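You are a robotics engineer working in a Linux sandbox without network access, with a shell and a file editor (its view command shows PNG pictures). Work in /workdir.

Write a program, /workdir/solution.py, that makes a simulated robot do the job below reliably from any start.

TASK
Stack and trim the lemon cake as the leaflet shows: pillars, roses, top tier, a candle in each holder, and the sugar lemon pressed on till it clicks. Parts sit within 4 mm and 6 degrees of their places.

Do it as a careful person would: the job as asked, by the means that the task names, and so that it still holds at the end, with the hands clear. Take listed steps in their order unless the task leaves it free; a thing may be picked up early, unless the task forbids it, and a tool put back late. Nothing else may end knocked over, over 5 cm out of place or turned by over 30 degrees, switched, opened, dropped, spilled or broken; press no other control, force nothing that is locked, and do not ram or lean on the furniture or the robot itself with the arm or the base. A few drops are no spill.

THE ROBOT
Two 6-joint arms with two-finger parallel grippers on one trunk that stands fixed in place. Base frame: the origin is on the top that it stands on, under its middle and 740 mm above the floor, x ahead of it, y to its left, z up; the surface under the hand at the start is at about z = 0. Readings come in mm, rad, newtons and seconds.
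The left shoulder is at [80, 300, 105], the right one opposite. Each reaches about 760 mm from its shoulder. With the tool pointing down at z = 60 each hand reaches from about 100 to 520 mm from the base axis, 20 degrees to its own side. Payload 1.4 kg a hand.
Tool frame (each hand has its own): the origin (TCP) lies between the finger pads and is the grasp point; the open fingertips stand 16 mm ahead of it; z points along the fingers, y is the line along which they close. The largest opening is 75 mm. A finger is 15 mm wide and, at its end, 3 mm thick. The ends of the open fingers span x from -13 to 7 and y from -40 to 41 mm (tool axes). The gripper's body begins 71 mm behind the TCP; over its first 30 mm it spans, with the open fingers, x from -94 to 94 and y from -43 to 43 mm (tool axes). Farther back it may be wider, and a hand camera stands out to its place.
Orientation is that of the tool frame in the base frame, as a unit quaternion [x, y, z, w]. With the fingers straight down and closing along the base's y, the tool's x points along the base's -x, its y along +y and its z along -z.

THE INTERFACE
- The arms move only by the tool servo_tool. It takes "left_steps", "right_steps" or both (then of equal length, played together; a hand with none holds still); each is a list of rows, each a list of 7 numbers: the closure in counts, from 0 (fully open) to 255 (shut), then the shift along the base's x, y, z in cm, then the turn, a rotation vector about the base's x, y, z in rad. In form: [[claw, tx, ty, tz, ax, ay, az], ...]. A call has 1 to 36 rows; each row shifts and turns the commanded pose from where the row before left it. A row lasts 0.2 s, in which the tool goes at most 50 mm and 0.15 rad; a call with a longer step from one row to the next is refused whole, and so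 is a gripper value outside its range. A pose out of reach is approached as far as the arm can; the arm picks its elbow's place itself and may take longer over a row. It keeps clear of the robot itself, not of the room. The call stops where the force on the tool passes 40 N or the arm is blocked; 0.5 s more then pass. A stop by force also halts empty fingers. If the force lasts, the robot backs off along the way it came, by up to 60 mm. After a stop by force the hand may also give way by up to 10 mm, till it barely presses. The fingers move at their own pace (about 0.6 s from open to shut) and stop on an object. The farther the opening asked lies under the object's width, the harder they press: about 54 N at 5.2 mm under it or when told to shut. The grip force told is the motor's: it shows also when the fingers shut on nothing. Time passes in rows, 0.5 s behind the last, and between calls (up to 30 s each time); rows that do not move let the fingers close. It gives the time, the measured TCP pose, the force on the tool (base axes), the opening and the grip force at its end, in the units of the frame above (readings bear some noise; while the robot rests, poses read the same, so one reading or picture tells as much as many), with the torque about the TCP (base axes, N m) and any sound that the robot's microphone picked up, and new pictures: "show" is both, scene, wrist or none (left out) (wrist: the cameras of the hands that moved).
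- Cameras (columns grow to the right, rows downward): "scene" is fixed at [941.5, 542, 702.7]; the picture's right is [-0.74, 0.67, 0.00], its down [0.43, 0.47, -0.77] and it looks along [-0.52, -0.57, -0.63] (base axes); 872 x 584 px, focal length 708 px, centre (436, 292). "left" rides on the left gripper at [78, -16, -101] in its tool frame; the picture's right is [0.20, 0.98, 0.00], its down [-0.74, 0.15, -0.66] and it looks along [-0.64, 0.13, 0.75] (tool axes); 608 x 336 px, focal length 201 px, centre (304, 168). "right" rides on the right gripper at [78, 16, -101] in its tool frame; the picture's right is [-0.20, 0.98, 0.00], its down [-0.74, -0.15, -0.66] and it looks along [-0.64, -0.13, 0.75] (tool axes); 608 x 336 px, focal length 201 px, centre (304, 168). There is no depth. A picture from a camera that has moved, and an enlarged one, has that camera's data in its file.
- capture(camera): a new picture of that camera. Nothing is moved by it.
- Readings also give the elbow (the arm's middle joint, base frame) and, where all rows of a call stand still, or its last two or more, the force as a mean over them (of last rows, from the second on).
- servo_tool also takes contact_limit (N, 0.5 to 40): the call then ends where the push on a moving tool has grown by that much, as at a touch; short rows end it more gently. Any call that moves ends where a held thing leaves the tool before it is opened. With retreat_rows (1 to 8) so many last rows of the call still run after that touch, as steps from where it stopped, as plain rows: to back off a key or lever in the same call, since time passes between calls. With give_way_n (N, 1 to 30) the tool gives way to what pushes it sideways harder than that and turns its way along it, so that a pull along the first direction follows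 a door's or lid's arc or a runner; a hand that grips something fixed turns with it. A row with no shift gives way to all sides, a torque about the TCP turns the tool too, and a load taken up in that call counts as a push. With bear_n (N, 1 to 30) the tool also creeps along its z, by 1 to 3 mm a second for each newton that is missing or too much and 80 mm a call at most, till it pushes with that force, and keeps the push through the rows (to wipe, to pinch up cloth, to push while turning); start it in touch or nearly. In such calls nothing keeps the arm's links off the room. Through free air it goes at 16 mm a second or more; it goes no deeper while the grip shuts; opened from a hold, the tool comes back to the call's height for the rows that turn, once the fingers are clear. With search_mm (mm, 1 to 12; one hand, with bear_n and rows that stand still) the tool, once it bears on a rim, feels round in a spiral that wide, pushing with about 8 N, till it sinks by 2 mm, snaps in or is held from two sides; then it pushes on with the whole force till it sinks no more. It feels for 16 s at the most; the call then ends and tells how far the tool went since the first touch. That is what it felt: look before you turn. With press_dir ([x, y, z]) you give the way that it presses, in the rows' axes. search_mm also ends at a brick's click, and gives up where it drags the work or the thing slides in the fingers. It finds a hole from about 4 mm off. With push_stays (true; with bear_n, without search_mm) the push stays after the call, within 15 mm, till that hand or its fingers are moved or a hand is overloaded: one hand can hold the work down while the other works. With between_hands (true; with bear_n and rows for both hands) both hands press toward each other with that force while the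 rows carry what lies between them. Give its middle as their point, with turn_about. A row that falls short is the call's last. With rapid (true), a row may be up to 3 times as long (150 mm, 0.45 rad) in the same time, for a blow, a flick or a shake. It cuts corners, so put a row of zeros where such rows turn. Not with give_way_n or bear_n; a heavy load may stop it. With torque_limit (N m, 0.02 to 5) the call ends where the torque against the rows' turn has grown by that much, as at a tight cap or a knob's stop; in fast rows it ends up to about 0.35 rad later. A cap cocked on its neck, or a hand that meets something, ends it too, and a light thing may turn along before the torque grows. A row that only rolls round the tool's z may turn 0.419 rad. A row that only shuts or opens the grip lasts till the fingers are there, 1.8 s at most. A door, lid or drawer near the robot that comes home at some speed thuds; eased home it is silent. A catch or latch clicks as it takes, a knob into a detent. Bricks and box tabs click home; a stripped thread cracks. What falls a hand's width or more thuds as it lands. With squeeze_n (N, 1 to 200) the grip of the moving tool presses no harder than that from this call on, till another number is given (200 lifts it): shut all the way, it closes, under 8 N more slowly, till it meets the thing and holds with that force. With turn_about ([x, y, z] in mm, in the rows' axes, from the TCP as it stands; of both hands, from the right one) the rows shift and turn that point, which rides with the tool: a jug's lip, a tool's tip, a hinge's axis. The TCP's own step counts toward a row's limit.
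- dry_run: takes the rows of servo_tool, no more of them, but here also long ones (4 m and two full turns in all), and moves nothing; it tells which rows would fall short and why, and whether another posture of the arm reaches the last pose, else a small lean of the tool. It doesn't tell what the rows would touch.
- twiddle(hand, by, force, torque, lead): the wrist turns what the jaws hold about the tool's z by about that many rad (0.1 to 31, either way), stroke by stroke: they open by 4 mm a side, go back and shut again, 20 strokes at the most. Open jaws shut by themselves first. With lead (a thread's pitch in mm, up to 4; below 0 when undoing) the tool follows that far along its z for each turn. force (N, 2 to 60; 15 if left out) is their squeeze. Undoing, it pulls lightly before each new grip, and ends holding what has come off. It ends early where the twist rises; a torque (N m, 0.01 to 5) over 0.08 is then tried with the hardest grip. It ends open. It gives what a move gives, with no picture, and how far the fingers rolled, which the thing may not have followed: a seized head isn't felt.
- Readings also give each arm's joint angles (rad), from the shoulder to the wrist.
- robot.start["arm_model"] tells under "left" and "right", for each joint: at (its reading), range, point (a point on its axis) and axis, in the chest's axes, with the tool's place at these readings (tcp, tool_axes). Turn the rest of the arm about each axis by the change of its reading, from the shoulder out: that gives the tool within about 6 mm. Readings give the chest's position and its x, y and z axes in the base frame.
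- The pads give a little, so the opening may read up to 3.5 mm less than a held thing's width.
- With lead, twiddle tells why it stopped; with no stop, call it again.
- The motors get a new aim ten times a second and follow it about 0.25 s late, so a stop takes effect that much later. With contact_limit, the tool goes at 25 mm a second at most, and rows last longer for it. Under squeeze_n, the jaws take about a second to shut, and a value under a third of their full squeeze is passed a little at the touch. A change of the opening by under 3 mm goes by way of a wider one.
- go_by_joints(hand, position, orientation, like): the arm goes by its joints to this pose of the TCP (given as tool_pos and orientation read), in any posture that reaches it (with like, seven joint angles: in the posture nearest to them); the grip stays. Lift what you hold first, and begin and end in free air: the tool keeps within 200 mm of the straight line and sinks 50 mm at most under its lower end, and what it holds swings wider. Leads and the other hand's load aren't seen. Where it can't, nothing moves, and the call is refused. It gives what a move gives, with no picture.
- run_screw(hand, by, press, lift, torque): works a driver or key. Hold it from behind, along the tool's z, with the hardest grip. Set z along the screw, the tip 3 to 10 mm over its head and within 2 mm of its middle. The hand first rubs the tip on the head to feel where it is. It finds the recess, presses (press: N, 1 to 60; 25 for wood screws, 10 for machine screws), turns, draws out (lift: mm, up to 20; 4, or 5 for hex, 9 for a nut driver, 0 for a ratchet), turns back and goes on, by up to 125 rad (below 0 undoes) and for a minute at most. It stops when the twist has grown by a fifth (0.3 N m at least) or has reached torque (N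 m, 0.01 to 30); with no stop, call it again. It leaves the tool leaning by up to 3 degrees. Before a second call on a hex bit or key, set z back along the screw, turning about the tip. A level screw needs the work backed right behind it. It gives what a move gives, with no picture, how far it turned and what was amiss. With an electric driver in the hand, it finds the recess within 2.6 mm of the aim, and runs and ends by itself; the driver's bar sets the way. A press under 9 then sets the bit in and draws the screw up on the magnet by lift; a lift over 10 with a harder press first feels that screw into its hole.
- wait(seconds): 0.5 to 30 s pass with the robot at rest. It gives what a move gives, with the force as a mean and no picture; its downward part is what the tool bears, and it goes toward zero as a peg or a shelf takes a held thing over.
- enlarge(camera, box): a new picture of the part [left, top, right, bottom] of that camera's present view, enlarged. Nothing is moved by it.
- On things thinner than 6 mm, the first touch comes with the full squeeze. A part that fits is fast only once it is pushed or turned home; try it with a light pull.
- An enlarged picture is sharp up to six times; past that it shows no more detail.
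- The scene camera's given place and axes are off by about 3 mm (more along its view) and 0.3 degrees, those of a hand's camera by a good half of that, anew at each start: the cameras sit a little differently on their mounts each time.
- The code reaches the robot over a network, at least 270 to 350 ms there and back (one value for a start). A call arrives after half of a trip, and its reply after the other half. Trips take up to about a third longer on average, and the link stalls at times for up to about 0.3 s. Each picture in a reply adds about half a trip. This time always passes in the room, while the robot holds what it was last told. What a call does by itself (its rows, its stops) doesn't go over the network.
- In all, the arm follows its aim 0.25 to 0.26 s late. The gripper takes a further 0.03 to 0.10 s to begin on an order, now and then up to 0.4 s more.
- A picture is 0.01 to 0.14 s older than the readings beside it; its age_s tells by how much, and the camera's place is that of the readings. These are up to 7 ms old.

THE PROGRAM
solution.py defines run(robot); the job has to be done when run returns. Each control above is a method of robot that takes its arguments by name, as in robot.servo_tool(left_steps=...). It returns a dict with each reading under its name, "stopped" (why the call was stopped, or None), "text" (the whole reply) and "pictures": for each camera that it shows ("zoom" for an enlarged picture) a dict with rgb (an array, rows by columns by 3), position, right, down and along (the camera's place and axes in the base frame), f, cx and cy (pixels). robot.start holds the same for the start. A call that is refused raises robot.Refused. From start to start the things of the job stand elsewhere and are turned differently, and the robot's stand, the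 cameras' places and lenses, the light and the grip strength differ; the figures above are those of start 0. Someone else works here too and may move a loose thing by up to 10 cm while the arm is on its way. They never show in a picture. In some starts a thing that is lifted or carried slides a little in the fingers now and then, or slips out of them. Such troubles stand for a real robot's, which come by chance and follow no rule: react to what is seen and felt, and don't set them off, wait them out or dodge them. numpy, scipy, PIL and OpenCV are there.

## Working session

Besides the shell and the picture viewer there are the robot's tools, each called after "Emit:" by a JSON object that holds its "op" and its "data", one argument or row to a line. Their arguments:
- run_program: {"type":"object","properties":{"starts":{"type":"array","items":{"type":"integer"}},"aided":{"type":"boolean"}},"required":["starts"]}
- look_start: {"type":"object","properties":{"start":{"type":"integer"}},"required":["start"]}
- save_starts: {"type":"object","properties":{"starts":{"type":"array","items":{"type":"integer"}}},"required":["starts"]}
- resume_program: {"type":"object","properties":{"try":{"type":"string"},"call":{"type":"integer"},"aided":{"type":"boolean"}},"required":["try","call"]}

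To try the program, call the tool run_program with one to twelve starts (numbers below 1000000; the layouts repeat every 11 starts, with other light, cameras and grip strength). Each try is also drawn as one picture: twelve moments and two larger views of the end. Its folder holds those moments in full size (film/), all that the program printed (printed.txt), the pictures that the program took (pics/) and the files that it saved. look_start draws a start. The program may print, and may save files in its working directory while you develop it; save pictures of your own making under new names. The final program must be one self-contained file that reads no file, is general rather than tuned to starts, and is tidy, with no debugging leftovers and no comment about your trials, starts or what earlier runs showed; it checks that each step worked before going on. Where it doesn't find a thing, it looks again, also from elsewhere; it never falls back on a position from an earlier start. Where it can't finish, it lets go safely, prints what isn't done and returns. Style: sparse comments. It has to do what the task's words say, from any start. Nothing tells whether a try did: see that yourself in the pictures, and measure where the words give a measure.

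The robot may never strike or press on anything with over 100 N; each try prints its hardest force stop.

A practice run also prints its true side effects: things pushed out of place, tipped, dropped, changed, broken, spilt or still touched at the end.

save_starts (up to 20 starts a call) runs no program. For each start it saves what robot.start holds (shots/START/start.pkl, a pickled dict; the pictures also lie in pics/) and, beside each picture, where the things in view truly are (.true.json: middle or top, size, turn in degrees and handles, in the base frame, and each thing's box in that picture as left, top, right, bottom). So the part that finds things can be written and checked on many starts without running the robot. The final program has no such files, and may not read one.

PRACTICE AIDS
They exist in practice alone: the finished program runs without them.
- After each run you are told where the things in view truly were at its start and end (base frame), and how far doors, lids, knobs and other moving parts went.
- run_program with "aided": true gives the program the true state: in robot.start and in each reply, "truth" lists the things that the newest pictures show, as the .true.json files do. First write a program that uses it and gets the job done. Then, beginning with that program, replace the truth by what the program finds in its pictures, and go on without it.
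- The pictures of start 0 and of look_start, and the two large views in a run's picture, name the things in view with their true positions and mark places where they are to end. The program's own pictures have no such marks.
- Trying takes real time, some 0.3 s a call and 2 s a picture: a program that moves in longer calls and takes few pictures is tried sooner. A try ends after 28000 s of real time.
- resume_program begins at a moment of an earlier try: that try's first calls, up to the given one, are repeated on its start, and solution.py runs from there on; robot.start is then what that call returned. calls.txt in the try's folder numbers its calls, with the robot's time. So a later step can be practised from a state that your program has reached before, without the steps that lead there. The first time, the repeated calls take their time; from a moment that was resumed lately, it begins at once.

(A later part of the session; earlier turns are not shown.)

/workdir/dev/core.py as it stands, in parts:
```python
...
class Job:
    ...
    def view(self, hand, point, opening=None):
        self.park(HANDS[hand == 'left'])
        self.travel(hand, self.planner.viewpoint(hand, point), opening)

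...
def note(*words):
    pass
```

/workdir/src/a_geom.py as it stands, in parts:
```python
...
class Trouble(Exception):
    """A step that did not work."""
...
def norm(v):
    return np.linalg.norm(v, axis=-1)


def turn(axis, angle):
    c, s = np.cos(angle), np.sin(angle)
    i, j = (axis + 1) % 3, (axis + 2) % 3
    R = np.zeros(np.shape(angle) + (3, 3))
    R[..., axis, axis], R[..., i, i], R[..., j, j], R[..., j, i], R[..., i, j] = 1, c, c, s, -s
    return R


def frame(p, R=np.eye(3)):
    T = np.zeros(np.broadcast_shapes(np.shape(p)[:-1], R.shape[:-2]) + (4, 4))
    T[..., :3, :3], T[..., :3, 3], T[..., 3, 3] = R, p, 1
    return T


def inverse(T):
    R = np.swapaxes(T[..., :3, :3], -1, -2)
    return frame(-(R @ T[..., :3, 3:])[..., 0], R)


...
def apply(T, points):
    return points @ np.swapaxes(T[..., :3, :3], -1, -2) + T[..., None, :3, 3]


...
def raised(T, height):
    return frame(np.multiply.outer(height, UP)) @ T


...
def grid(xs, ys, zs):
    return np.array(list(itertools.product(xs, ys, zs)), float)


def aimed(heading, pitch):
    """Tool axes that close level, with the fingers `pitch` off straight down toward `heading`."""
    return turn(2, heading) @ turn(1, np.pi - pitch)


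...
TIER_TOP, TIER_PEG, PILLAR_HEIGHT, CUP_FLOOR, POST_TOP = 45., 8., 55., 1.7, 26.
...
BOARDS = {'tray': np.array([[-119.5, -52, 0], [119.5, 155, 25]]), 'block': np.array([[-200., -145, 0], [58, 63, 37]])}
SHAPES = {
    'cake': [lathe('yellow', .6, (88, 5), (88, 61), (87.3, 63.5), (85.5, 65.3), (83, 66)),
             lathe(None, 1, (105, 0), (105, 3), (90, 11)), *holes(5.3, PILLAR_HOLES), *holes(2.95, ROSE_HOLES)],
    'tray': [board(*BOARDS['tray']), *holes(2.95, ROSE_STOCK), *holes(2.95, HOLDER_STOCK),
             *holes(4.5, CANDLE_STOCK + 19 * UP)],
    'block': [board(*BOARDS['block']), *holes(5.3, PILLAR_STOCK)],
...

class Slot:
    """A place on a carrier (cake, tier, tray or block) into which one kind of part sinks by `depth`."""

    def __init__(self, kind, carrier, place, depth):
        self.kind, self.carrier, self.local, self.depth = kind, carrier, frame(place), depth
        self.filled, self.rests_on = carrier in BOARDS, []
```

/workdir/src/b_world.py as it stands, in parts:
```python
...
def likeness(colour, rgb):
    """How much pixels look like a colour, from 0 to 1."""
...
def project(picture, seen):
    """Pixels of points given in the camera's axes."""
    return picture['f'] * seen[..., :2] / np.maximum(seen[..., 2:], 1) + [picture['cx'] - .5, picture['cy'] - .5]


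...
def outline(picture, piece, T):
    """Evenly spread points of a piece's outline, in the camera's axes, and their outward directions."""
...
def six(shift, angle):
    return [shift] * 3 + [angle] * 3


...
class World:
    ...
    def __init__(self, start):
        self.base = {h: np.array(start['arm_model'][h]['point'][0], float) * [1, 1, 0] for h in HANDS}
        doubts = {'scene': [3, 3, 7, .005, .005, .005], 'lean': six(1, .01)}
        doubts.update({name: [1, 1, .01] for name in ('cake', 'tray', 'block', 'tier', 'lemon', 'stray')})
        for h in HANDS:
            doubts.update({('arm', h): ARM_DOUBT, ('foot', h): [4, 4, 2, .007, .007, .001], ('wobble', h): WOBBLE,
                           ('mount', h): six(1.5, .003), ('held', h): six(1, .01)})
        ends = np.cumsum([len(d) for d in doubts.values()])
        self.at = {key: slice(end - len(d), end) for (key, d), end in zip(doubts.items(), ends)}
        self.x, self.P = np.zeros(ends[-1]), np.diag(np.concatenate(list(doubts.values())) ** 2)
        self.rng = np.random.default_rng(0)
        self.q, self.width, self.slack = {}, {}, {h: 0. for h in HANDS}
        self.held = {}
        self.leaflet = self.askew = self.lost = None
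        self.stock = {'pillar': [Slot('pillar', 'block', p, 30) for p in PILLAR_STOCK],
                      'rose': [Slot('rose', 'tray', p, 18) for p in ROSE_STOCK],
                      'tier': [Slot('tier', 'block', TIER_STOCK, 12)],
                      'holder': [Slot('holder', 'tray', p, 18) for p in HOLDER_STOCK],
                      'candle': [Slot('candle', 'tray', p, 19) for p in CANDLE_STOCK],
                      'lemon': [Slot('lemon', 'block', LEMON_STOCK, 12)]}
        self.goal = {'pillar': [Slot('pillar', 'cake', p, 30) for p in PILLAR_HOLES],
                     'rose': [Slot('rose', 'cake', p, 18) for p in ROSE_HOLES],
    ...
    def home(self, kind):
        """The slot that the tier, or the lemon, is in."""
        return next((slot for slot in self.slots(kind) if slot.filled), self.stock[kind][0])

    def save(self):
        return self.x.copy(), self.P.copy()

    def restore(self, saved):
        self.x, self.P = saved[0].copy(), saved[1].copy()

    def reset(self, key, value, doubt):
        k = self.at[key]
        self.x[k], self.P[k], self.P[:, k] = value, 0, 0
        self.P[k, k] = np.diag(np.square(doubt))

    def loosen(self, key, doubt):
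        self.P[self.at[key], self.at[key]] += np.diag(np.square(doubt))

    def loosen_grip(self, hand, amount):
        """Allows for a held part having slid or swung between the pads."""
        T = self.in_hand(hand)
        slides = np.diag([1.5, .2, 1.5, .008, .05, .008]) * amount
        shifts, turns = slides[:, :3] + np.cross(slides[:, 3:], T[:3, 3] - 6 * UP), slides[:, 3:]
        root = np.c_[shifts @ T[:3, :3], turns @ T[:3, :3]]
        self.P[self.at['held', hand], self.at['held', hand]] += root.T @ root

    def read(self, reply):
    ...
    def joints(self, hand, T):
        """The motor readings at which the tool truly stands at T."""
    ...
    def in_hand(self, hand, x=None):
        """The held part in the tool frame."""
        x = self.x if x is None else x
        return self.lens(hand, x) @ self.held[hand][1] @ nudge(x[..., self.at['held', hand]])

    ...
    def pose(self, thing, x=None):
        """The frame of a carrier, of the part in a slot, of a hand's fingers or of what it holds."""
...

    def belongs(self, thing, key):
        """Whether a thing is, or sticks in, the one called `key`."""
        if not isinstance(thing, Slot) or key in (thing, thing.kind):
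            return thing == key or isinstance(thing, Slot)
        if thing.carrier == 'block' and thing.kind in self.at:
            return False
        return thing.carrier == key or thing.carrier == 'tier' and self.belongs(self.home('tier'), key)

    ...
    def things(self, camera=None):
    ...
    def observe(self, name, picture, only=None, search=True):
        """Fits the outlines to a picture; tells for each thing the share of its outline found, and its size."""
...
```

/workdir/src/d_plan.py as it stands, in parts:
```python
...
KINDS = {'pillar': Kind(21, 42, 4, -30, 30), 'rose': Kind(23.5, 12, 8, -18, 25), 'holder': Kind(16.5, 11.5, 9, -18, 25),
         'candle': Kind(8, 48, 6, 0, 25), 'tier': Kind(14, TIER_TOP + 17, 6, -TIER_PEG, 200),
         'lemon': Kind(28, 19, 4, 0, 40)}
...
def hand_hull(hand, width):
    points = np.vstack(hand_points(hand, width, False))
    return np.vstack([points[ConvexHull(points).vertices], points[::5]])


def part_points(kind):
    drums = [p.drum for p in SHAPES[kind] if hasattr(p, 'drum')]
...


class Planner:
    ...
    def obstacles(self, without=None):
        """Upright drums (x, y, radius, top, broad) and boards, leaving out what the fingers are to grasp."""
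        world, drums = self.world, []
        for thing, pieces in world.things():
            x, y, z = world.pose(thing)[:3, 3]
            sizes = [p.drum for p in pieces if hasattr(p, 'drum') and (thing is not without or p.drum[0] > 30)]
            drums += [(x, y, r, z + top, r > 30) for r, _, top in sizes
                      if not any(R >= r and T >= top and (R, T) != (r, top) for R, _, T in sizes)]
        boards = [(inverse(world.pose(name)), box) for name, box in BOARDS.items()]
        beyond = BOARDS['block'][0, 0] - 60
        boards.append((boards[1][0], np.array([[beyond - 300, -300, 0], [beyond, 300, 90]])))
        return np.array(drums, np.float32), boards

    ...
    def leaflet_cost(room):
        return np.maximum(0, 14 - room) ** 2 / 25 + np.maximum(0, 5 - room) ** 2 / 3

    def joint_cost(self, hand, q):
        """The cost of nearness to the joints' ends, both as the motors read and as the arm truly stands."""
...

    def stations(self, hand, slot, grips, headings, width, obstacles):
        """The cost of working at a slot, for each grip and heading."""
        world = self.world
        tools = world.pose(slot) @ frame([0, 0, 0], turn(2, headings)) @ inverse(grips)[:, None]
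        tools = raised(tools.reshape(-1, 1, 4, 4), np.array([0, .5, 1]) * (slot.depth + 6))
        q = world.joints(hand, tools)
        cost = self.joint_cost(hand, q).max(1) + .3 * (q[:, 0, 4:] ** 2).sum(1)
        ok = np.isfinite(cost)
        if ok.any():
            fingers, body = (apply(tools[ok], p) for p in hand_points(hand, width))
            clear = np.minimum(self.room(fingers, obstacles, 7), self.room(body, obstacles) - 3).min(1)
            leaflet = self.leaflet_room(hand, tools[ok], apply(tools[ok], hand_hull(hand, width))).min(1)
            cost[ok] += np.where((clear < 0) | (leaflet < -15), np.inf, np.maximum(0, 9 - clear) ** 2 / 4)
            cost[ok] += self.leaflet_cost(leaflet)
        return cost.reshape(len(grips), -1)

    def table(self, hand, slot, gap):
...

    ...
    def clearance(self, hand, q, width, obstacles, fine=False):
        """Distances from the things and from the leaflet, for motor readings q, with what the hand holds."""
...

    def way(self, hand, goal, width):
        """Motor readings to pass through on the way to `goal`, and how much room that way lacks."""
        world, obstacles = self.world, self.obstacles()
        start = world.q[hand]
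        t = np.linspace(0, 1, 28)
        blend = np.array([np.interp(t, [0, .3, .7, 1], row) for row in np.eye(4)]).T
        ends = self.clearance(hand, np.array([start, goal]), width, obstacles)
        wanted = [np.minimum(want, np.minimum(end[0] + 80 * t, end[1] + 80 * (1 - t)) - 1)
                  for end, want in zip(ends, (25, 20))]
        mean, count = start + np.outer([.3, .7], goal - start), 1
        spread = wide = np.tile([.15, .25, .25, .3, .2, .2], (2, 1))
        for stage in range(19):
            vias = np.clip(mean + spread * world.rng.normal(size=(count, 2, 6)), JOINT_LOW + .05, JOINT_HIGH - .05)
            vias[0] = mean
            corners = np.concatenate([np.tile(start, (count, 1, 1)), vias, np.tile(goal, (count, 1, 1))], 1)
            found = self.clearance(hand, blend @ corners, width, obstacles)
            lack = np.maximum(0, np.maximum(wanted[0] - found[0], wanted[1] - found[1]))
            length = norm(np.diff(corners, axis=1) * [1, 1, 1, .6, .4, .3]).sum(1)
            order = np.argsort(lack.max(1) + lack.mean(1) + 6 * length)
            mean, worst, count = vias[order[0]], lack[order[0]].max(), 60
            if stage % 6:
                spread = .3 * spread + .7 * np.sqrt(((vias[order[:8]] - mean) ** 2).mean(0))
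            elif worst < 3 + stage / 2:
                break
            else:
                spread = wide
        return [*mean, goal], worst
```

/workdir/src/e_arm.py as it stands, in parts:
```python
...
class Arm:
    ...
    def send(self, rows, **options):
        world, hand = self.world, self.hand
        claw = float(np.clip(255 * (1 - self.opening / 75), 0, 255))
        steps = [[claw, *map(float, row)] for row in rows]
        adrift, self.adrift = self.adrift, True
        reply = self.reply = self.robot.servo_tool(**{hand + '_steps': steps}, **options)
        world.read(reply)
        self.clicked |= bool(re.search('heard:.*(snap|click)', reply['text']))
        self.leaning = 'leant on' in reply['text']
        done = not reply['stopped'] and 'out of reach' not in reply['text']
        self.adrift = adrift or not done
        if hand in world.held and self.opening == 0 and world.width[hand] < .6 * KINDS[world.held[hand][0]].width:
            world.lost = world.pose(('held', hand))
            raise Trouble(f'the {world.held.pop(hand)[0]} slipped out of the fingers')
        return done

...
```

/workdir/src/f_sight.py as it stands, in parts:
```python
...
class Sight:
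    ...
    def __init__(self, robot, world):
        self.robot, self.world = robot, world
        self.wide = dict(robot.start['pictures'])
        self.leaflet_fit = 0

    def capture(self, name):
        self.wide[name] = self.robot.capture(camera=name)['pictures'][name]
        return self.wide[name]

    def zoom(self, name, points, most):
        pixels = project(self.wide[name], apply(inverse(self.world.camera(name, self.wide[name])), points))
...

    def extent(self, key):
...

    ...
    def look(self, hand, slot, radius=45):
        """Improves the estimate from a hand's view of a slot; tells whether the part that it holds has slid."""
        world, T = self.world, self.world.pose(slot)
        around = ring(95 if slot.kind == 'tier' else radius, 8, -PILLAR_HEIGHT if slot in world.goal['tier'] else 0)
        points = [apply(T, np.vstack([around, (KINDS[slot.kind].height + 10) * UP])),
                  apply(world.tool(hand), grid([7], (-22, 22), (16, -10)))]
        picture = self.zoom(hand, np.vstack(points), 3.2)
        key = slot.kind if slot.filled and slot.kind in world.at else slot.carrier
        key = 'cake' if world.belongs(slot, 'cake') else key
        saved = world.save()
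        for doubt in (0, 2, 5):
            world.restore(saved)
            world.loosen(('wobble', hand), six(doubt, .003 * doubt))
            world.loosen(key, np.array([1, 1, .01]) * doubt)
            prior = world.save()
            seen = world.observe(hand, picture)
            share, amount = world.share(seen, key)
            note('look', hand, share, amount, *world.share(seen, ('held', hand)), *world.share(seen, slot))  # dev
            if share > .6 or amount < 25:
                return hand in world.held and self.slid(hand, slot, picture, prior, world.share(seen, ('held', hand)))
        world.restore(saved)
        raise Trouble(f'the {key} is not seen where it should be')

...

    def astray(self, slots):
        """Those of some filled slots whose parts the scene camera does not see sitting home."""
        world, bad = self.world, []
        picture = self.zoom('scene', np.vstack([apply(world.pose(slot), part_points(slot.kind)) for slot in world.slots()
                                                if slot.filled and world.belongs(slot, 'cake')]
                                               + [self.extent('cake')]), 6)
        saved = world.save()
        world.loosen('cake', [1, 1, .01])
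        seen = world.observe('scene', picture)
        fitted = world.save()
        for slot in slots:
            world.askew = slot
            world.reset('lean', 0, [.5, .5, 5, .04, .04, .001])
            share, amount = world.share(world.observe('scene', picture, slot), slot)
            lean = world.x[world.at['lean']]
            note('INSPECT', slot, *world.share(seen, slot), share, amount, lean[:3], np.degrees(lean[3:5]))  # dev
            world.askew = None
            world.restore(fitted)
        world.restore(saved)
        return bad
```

```bash
cd /workdir; cp -r src /tmp/src_020; python - <<'E'
def edit(path, *pairs):
    s=open(path).read()
    for a,b in pairs:
        if isinstance(a,tuple):
            i=s.index(a[0]); j=len(s) if a[1] is None else s.index(a[1],i); s=s[:i]+b+s[j:]
        else:
            assert s.count(a)==1,(path,a,s.count(a)); s=s.replace(a,b)
    open(path,'w').write(s)
open('dev/ed.py','w').write('''def edit(path, *pairs):
    s=open(path).read()
    for a,b in pairs:
        if isinstance(a,tuple):
            i=s.index(a[0]); j=len(s) if a[1] is None else s.index(a[1],i); s=s[:i]+b+s[j:]
        else:
            assert s.count(a)==1,(path,a,s.count(a)); s=s.replace(a,b)
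    open(path,'w').write(s)
''')
edit('src/a_geom.py',
(("class Slot:",None),'''class Slot:
    """A place on a carrier (cake, tier, tray, block or the room) into which one kind of part sinks by `depth`."""

    def __init__(self, kind, carrier, place, depth, axes=np.eye(3), floor=0.):
        self.kind, self.carrier, self.local, self.depth, self.floor = kind, carrier, frame(place, axes), depth, floor
        self.filled, self.rests_on = carrier in (*BOARDS, 'room'), []
'''))
edit('src/b_world.py',
("""        doubts = {'scene': [3, 3, 7, .005, .005, .005], 'lean': six(1, .01)}
        doubts.update({name: [1, 1, .01] for name in ('cake', 'tray', 'block', 'tier', 'lemon', 'stray')})
""","""        doubts = self.doubts = {'scene': [3, 3, 7, .005, .005, .005], 'lean': six(1, .01)}
        doubts.update({name: [6, 6, .06] for name in ('cake', 'tray', 'block')}, tier=[1, 1, .01], lemon=[1, 1, .01])
"""),
("self.leaflet = self.askew = self.lost = None","self.leaflet = self.askew = None"),
("""    def loosen_grip(self""","""    def unlearn(self, hand):
        \"\"\"Doubts anew where the things, the scene camera and one arm are.\"\"\"
        for key in ('scene', 'cake', 'tray', 'block', 'tier', *((part, hand) for part in ('arm', 'foot', 'wobble'))):
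            self.loosen(key, np.multiply(self.doubts[key], .4))

    def loosen_grip(self"""),
("""    def belongs(self""","""    def floor(self, point):
        \"\"\"The height of the top that lies under a point.\"\"\"
        tops = [box[1, 2] for name, box in BOARDS.items()
                if np.all(abs(apply(inverse(self.pose(name)), point[None]) - box.mean(0))[0, :2] < np.ptp(box, axis=0)[:2] / 2)]
        tops += [self.pose(key)[2, 3] + top for key, radius, top in (('cake', 88, 66), ('tier', 49, TIER_TOP))
                 if norm(self.pose(key)[:2, 3] - point[:2]) < radius and (key == 'cake' or self.home(key).filled)]
        return max(tops, default=0.)

    def belongs(self"""))
edit('src/d_plan.py',
("if hasattr(p, 'drum') and (thing is not without or p.drum[0] > 30)]","if hasattr(p, 'drum') and (thing not in grasped or p.drum[0] > 30)]"),
("""        world, drums = self.world, []
""","""        world, drums = self.world, []
        grasped = (without, world.askew) if without else ()
"""),
("""    def stations(self""","""    def grasps(self, slot, grips, headings):
        \"\"\"Tool frames on the part in a slot, for each grip and heading, with the fingertips kept above its floor.\"\"\"
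        tools = self.world.pose(slot) @ frame([0, 0, 0], turn(2, headings)) @ inverse(grips)[..., None, :, :]
        lowest = apply(tools, grid((-6, 7), (-10, 10), [16]))[..., 2].min(-1)
        return raised(tools, np.maximum(0, slot.floor + .7 - lowest))

    def stations(self"""),
("""        tools = world.pose(slot) @ frame([0, 0, 0], turn(2, headings)) @ inverse(grips)[:, None]
        tools = raised(tools.reshape(-1, 1, 4, 4), np.array([0, .5, 1]) * (slot.depth + 6))
""","""        tools = raised(self.grasps(slot, grips, headings).reshape(-1, 1, 4, 4), np.array([0, .5, 1]) * (slot.depth + 6))
"""),
(".3 * (q[:, 0, 4:] ** 2).sum(1)\n        ok = np.isfinite(cost)",".3 * (q[:, 0, 4:] ** 2).sum(1) + 200 * tools[:, 0, 2, 1] ** 2\n        cost[(abs(tools[:, 0, 2, 1]) > .2) | (tools[:, 0, 2, 2] > 0)] = np.inf\n        ok = np.isfinite(cost)"),
("""    def way(self""","""    def resting_place(self, hand):
        \"\"\"A tool frame at which the held part lies low on a free spot of the table.\"\"\"
        world, kind = self.world, self.world.held[hand][0]
        reach, heading, pitch = grid((190, 230, 270, 310), np.arange(-4, 5) * .2, np.arange(-4, 14) * .1).T
        tools = frame(world.base[hand] + reach[:, None] * turn(2, heading)[..., 0], aimed(heading, pitch))
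        part = apply(world.in_hand(hand), part_points(kind))
        tools = raised(tools, 1 - apply(tools, np.vstack([part, hand_hull(hand, world.width[hand])]))[..., 2].min(1))
        clear, leaflet = self.clearance(hand, world.joints(hand, raised(tools, 20)), 75, self.obstacles())
        cost = self.joint_cost(hand, world.joints(hand, tools)) + apply(tools, part)[..., 2].mean(1) / 3 + abs(heading)
        return tools[(cost + np.maximum(0, 16 - clear) * 3 + self.leaflet_cost(leaflet - 25)).argmin()]

    def way(self"""))
edit('src/e_arm.py',
("""< .6 * KINDS[world.held[hand][0]].width:
            world.lost = world.pose(('held', hand))
            raise Trouble(f'the {world.held.pop(hand)[0]} slipped out of the fingers')""",
"""< .4 * KINDS[world.held[hand][0]].width:
            raise Trouble(f'the {world.held.pop(hand)[0]} slipped out of the fingers')"""))
edit('src/f_sight.py',
("""        self.leaflet_fit = 0
""","""        self.leaflet_fit = 0
        self.earlier = []
"""),
("""        self.wide[name] = self.robot.capture(camera=name)['pictures'][name]
""","""        self.wide[name] = self.robot.capture(camera=name)['pictures'][name]
        if name == 'scene':
            self.earlier = self.earlier[:1] + self.earlier[1:][-30:] + [self.wide[name]['rgb']]
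"""),
("""        key = slot.kind if slot.filled and slot.kind in world.at else slot.carrier
""","""        key = slot.kind if slot.filled and slot.kind in world.at and slot is not world.askew else slot.carrier
"""),
("""        for doubt in (0, 2, 5):
            world.restore(saved)
            world.loosen(('wobble', hand), six(doubt, .003 * doubt))
            world.loosen(key, np.array([1, 1, .01]) * doubt)
""","""        for astray, shifted in ((0, 0), (4, 0), (3, 4)):
            world.restore(saved)
            world.loosen(('wobble', hand), six(astray, .003 * astray))
            if key in world.at:
                world.loosen(key, np.array([1, 1, .01]) * shifted)
"""),
("raise Trouble(f'the {key} is not seen where it should be')","raise Trouble(f'the place of the {slot.kind} is not seen where it should be')"),
(("    def astray(self",None),'''    def fit_alone(self, name, picture, slot, doubt):
        """Lets the part in a slot leave its seat to fit a picture; tells the share found and how much is in view."""
        self.world.askew = slot
        self.world.reset('lean', 0, doubt)
        return self.world.share(self.world.observe(name, picture, slot), slot)

    def astray(self, name, slots):
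        """Those of some filled slots on the cake whose parts a camera does not see sitting home."""
        world, bad = self.world, []
        points = [apply(world.pose(slot), part_points(slot.kind)) for slot in slots]
        picture = self.zoom(name, np.vstack([*points, self.extent('cake')]), 6)
        saved = world.save()
        world.loosen('cake', [1, 1, .01])
        world.observe(name, picture)
        fitted = world.save()
        for slot in slots:
            share, amount = self.fit_alone(name, picture, slot, [.5, .5, 5, .04, .04, .001])
            lean = world.x[world.at['lean']]
            note('INSPECT', slot, name, share, amount, lean[:3], np.degrees(lean[3:5]))  # dev
            if amount >= 25 and (share < .3 or lean[2] > 3.2 or norm(lean[3:5]) > .14):
                bad.append(slot)
            world.askew = None
            world.restore(fitted)
        world.restore(saved)
        return bad

    def strangers(self, name, kind, age):
        """Points at which a camera sees the colour of a kind where nothing is known to have it, nor had `age` looks ago."""
        world, picture = self.world, self.capture(name)
        main = max(SHAPES[kind], key=lambda piece: piece.size ** 2 * np.ptp(piece.points[:, 2]))
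        rgb = cv2.GaussianBlur(np.float32(picture['rgb']), (0, 0), .8)
        odd = likeness(main.colour, rgb) > .4
        if name == 'scene':
            for before in self.earlier[:1] + self.earlier[:-age - 1][-3:]:
                before = cv2.GaussianBlur(np.float32(before), (0, 0), .8)
                odd &= norm(rgb - before * np.median(rgb / (before + 1), axis=(0, 1))) > 22
        odd, camera = np.uint8(odd), world.camera(name, picture)
        for thing, pieces in world.things(name):
            for piece in pieces:
                line = outline(picture, piece, inverse(camera) @ world.pose(thing))
                if line and len(line[0]) and piece.colour in (main.colour, None):
                    cv2.fillConvexPoly(odd, np.int32(project(picture, line[0]) + 3 * line[1]), 0)
        _, _, sizes, middles = cv2.connectedComponentsWithStats(cv2.morphologyEx(odd, cv2.MORPH_CLOSE, np.ones((3, 3))))
        points = []
        for k in 1 + np.argsort(-sizes[1:, 4])[:12]:
            ray = camera[:3, :3] @ np.r_[(middles[k] - (picture['cx'], picture['cy'])) / picture['f'], 1]
            line = camera[:3, 3] + np.outer((np.arange(200, 0, -2) - camera[2, 3]) / min(ray[2], -.01), ray)
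            point = next(p for p in line if p[2] - min(main.size, 25) <= world.floor(p))
            if sizes[k, 4] > 25 and 100 < point[0] < 700 and abs(point[1]) < 650:
                points.append(point)
        return points[:3]

    def find_loose(self, name, kind, poses):
        """Tries a part at some rough poses, and adds the one that fits, if any, to the stock."""
        world, saved = self.world, self.world.save()
        picture = self.zoom(name, np.vstack([apply(T, 1.6 * part_points(kind)) for T, _, _ in poses]), 6)
        best = 0, None, saved
        for T, depth, floor in poses:
            slot = Slot(kind, 'room', T[:3, 3], depth, T[:3, :3], floor)
            world.stock[kind].append(slot)
            share, amount = self.fit_alone(name, picture, slot, [3, 3, 3, .13, .13, .13 * (kind == 'tier') + .001])
            world.stock[kind].remove(slot)
            if share > .55 and amount > 25 and share > best[0]:
                best = share, slot, world.save()
            world.restore(saved)
        world.restore(best[2])
        world.askew = best[1]
        note('STRAY', name, kind, best[0], *([world.pose(best[1])[:3, 3], world.pose(best[1])[:3, 2]] if best[1] else []))  # dev
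        if best[1]:
            world.stock[kind].append(best[1])
        return best[1] is not None

    def search(self, name, kind, age):
        """Searches a camera's view for a part that lies loose."""
        shape = np.vstack([piece.points for piece in SHAPES[kind]])
        middle = [0, 0, np.clip(np.median(shape[:, 2]), 5, 32)]
        attitudes = [turn(2, heading) @ turn(1, tilt) for tilt in KINDS[kind].rests for heading in
                     np.arange(0, 2 * np.pi if tilt else np.pi / 2, .3)]
        for point in self.strangers(name, kind, age):
            floor = self.world.floor(point)
            poses = [frame([*(point - R @ middle)[:2], floor - (part_points(kind) @ R[2]).min() - KINDS[kind].tip * (kind == 'tier')], R)
                     for R in attitudes]
            if self.find_loose(name, kind, [(T, 12, floor) for T in poses]):
                return True
        return False
'''))
E
grep -n "class Kind" -A16 src/d_plan.py | head -5
```

```text
5:class Kind:
6-    """How a kind of part is handled: grasped `height` above its seat, `depth` ahead of the TCP."""
7-
8-    def __init__(self, width, height, depth, tip, squeeze):
9-        self.width, self.height, self.depth, self.tip, self.squeeze = width, height, depth, tip, squeeze
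```

```bash
cd /workdir; wc -l src/*.py; cat src/a_geom.py
```

```text
  223 src/a_geom.py
  408 src/b_world.py
   85 src/c_survey.py
  278 src/d_plan.py
  100 src/e_arm.py
  219 src/f_sight.py
  344 src/g_job.py
 1657 total
"""Stacks and trims the lemon cake: pillars, roses, top tier, holders with candles, sugar lemon.

Outlines in the pictures keep one estimate of where the things and the hands truly are. Every part is
carried along a planned, collision-free way, lined up over its place by sight and checked afterwards.
Lengths are in mm, angles in rad.
"""
import contextlib
import itertools
import re

import cv2
import numpy as np
from scipy.spatial import ConvexHull
from scipy.spatial.transform import Rotation

HANDS = ('left', 'right')
UP = np.array([0., 0., 1.])


class Trouble(Exception):
    """A step that did not work."""


class Changed(Trouble):
    """A thing has moved and was found again, so the step has to be planned anew."""


# ---------------------------------------------------------------- geometry

def norm(v):
    return np.linalg.norm(v, axis=-1)


def turn(axis, angle):
    c, s = np.cos(angle), np.sin(angle)
    i, j = (axis + 1) % 3, (axis + 2) % 3
    R = np.zeros(np.shape(angle) + (3, 3))
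    R[..., axis, axis], R[..., i, i], R[..., j, j], R[..., j, i], R[..., i, j] = 1, c, c, s, -s
    return R


def frame(p, R=np.eye(3)):
    T = np.zeros(np.broadcast_shapes(np.shape(p)[:-1], R.shape[:-2]) + (4, 4))
    T[..., :3, :3], T[..., :3, 3], T[..., 3, 3] = R, p, 1
    return T


def inverse(T):
    R = np.swapaxes(T[..., :3, :3], -1, -2)
    return frame(-(R @ T[..., :3, 3:])[..., 0], R)


def nudge(x):
    """The frame of a shift and a rotation vector."""
    return frame(x[..., :3], Rotation.from_rotvec(x[..., 3:]).as_matrix())


def planar(x):
    """The frame of a place and a turn on the table."""
    return frame(np.asarray(x, float) * [1, 1, 0], turn(2, np.asarray(x)[..., 2]))


def apply(T, points):
    return points @ np.swapaxes(T[..., :3, :3], -1, -2) + T[..., None, :3, 3]


def rotvec(R):
    return Rotation.from_matrix(R).as_rotvec()


def raised(T, height):
    return frame(np.multiply.outer(height, UP)) @ T


def ring(radius, count, z, first=0.):
    a = first + 2 * np.pi * np.arange(count) / count
    return np.c_[radius * np.cos(a), radius * np.sin(a), np.full(count, float(z))]


def grid(xs, ys, zs):
    return np.array(list(itertools.product(xs, ys, zs)), float)


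def aimed(heading, pitch):
    """Tool axes that close level, with the fingers `pitch` off straight down toward `heading`."""
    return turn(2, heading) @ turn(1, np.pi - pitch)


# ---------------------------------------------------------------- the arms

UPPER_ARM, FOREARM, ELBOW_BEND = 264., 252.24, 0.2402
SHOULDER, TCP = np.array([20., 0., 105.]), np.array([44., 0., 166.3])
JOINT_LOW = np.array([-2.5, -0.15, 0.5, -1.536, -1.536, -2.059])
JOINT_HIGH = np.array([2.5, 2.059, 3.054, 1.536, 1.536, 2.059])


def links(q):
    """Elbow, wrist and wrist centre in the arm's own plane, and the tool's axes there."""
    def along(length, angle):
        return length * np.stack([np.sin(angle), 0 * angle, np.cos(angle)], -1)
    lean = q[..., 1] + q[..., 2] + q[..., 3]
    elbow = SHOULDER + along(UPPER_ARM, q[..., 1])
    wrist = elbow + along(FOREARM, q[..., 1] + q[..., 2] - ELBOW_BEND)
    return elbow, wrist, wrist + along(74, lean), turn(1, lean) @ turn(0, -q[..., 4]) @ turn(2, q[..., 5])


def forward(base, q):
    _, _, centre, R = links(q)
    return frame(base, turn(2, q[..., 0])) @ frame(centre + R @ TCP, R)


def backward(base, T):
    """Joint angles for a tool frame; a pose out of reach gives a straight arm."""
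    centre = T[..., :3, 3] - T[..., :3, :3] @ TCP - base
    swing = np.arctan2(centre[..., 1], centre[..., 0])
    R = turn(2, -swing) @ T[..., :3, :3]
    lean = np.pi - np.arctan2(R[..., 0, 2], -R[..., 2, 2])
    side = np.arcsin(np.clip(R[..., 1, 2], -1, 1))
    out = norm(centre[..., :2]) - 74 * np.sin(lean) - SHOULDER[0]
    up = centre[..., 2] - 74 * np.cos(lean) - SHOULDER[2]
    bend = np.arccos(np.clip((out ** 2 + up ** 2 - UPPER_ARM ** 2 - FOREARM ** 2) / (2 * UPPER_ARM * FOREARM), -1, 1))
    lift = np.arctan2(out, up) - np.arctan2(FOREARM * np.sin(bend), UPPER_ARM + FOREARM * np.cos(bend))
    rest = turn(0, side) @ turn(1, -lean) @ R
    elbow = bend + ELBOW_BEND
    return np.stack([swing, lift, elbow, lean - lift - elbow, side, np.arctan2(rest[..., 1, 0], rest[..., 0, 0])], -1)


def weight_arms(q):
    """How hard its own weight turns the shoulder, elbow and two wrist joints."""
    elbow, wrist, centre, R = links(q)
    e, w, hand = elbow[..., 0], wrist[..., 0], centre[..., 0] + 25 * R[..., 0, 2]
    side = -60 * np.sin(q[..., 4]) * np.cos(q[..., 1] + q[..., 2] + q[..., 3])
    return np.stack([1.2 * hand + 1.15 * e + w / 2 - 57, 1.2 * hand - 1.7 * e + w / 2, 1.2 * (hand - w), side], -1) / 1000


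def camera_mount(hand):
    s = 1 if hand == 'left' else -1
    axes = np.array([[.203 * s, .9792, 0], [-.7387, .1528 * s, -.6565], [-.6428, .1336 * s, .7543]]).T
    return frame([77.3, -16.2 * s, -100.1], Rotation.from_matrix(axes).as_matrix())


# ---------------------------------------------------------------- the things

class Piece:
    """A convex bit of a thing. `slop` tells how far its real outline may lie off this one."""

    def __init__(self, colour, slop, points, solid=None):
        self.colour, self.slop, self.points = colour, slop, points
        self.size = np.ptp(points[:, 0]) / 2
        self.faces = None if solid is None else np.unique(ConvexHull(solid).equations.round(5), axis=0)


def lathe(colour, slop, *profile):
    """A piece turned about z from (radius, height) pairs."""
    radii, heights = np.array(profile, float).T
    count = 96 if radii.max() > 30 else 32
    piece = Piece(colour, slop, np.vstack([ring(r, count, z) for r, z in profile]),
                  np.vstack([ring(r, count // 3, z) for r, z in profile]))
    piece.drum = (radii.max(), heights.min(), heights.max())
    return piece


def holes(radius, places):
    return [Piece('dark', .1, p + ring(radius, 24, .05)) for p in places]


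def board(low, high):
    rim = grid(np.linspace(low[0], high[0], 21), np.linspace(low[1], high[1], 21), (low[2], high[2]))
    return Piece('wood', .4, rim, grid(*zip(low, high)))


PILLAR_HOLES, ROSE_HOLES = ring(40, 4, 66, np.pi / 4), ring(70, 6, 66)
PILLAR_STOCK = grid((-27.5, 27.5), (-30, 30), [37])
ROSE_STOCK = grid((-70, 0, 70), (-25, 25), [25])
HOLDER_STOCK = grid((-82.5, -27.5, 27.5, 82.5), [78], [25])
CANDLE_STOCK = grid((-82.5, -27.5, 27.5, 82.5), [128], [6])
TIER_TOP, TIER_PEG, PILLAR_HEIGHT, CUP_FLOOR, POST_TOP = 45., 8., 55., 1.7, 26.
HOLDER_HOLES = ring(34, 4, TIER_TOP)
TIER_STOCK, LEMON_STOCK = np.array([-132.5, -40, 37 + TIER_PEG]), np.array([3., -100.3, 37.])
BOARDS = {'tray': np.array([[-119.5, -52, 0], [119.5, 155, 25]]), 'block': np.array([[-200., -145, 0], [58, 63, 37]])}

SHAPES = {
    'cake': [lathe('yellow', .6, (88, 5), (88, 61), (87.3, 63.5), (85.5, 65.3), (83, 66)),
             lathe(None, 1, (105, 0), (105, 3), (90, 11)), *holes(5.3, PILLAR_HOLES), *holes(2.95, ROSE_HOLES)],
    'tray': [board(*BOARDS['tray']), *holes(2.95, ROSE_STOCK), *holes(2.95, HOLDER_STOCK),
             *holes(4.5, CANDLE_STOCK + 19 * UP)],
    'block': [board(*BOARDS['block']), *holes(5.3, PILLAR_STOCK)],
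    'pillar': [lathe('white', .2, (1.6, -30), (4.7, -22.5), (4.95, 2)),
               lathe('white', .15, (10.45, 0), (10.45, 4), (8.3, 7)),
               lathe('white', .25, (7.95, 5), (7.95, 47)),
               lathe('white', .15, (8, 45.5), (10.55, 50), (10.55, PILLAR_HEIGHT))],
    'rose': [lathe('white', .15, (.6, -17.8), (2.5, -13.7), (2.5, 1)),
             lathe('green', 1.2, (5.8, 0), (10.2, 1.6), (9.5, 2.6)),
             lathe('pink', .6, (8.3, 3), (11.4, 6.7), (11.7, 10.7)),
             lathe('pink', .6, (8.7, 9), (8.5, 14.5)),
             lathe('pink', .5, (4.8, 13), (4.3, 18))],
    'holder': [lathe('teal', .15, (.6, -17.8), (2.45, -13.6), (2.45, 1)),
               lathe('teal', .2, (6.9, 0), (8.25, 1.5), (8.25, 13))],
    'candle': [lathe('blue', .25, (2, 0), (3.4, 1.1), (3.9, 3), (3.9, 5), (1, 9)),
               lathe('blue', .25, (1, 1), (3.9, 5), (3.9, 58), (1, 62)),
               lathe('blue', .4, (1, 54), (3.9, 58), (3.9, 60), (1.8, 64)), lathe(None, 1, (.6, 63), (.6, 70))],
    'tier': [lathe('white', .3, (57.8, 0), (57.8, 3)), lathe(None, 1, (53, 3), (53, 7), (50, 10)),
             lathe('yellow', .6, (49, 3), (49, 40), (48.3, 42.5), (46.5, 44.3), (44, TIER_TOP)),
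             lathe('white', .15, (6.95, 43), (6.95, TIER_TOP + POST_TOP)),
             lathe('white', .2, (4.1, 69), (4.1, 80.5), (2.9, 82.7)), *holes(2.95, HOLDER_HOLES)],
    'lemon': [lathe('yellow', .25, (6.3, 0), (8.6, 2), (11.2, 5), (13.4, 10.5), (14, 15), (13.8, 20), (12.3, 24.5),
                    (10.5, 28), (1.9, 37.5))],
}


def finger_pieces(width):
    rows = [(16, -6, 7, 3), (-8, -27, 7, 7.2), (-10, -29, 7, 7.5), (-40, -56, 7, 17.5)]
    corners = [np.vstack([grid((x0, x1), (s * width / 2, s * (width / 2 + thick)), [z]) for z, x0, x1, thick in pair])
               for s in (-1, 1) for pair in (rows[::2], rows[1::2])]
    return [Piece('dark', .4, points, points) for points in corners]


class Slot:
    """A place on a carrier (cake, tier, tray, block or the room) into which one kind of part sinks by `depth`."""

    def __init__(self, kind, carrier, place, depth, axes=np.eye(3), floor=0.):
        self.kind, self.carrier, self.local, self.depth, self.floor = kind, carrier, frame(place, axes), depth, floor
        self.filled, self.rests_on = carrier in (*BOARDS, 'room'), []
```

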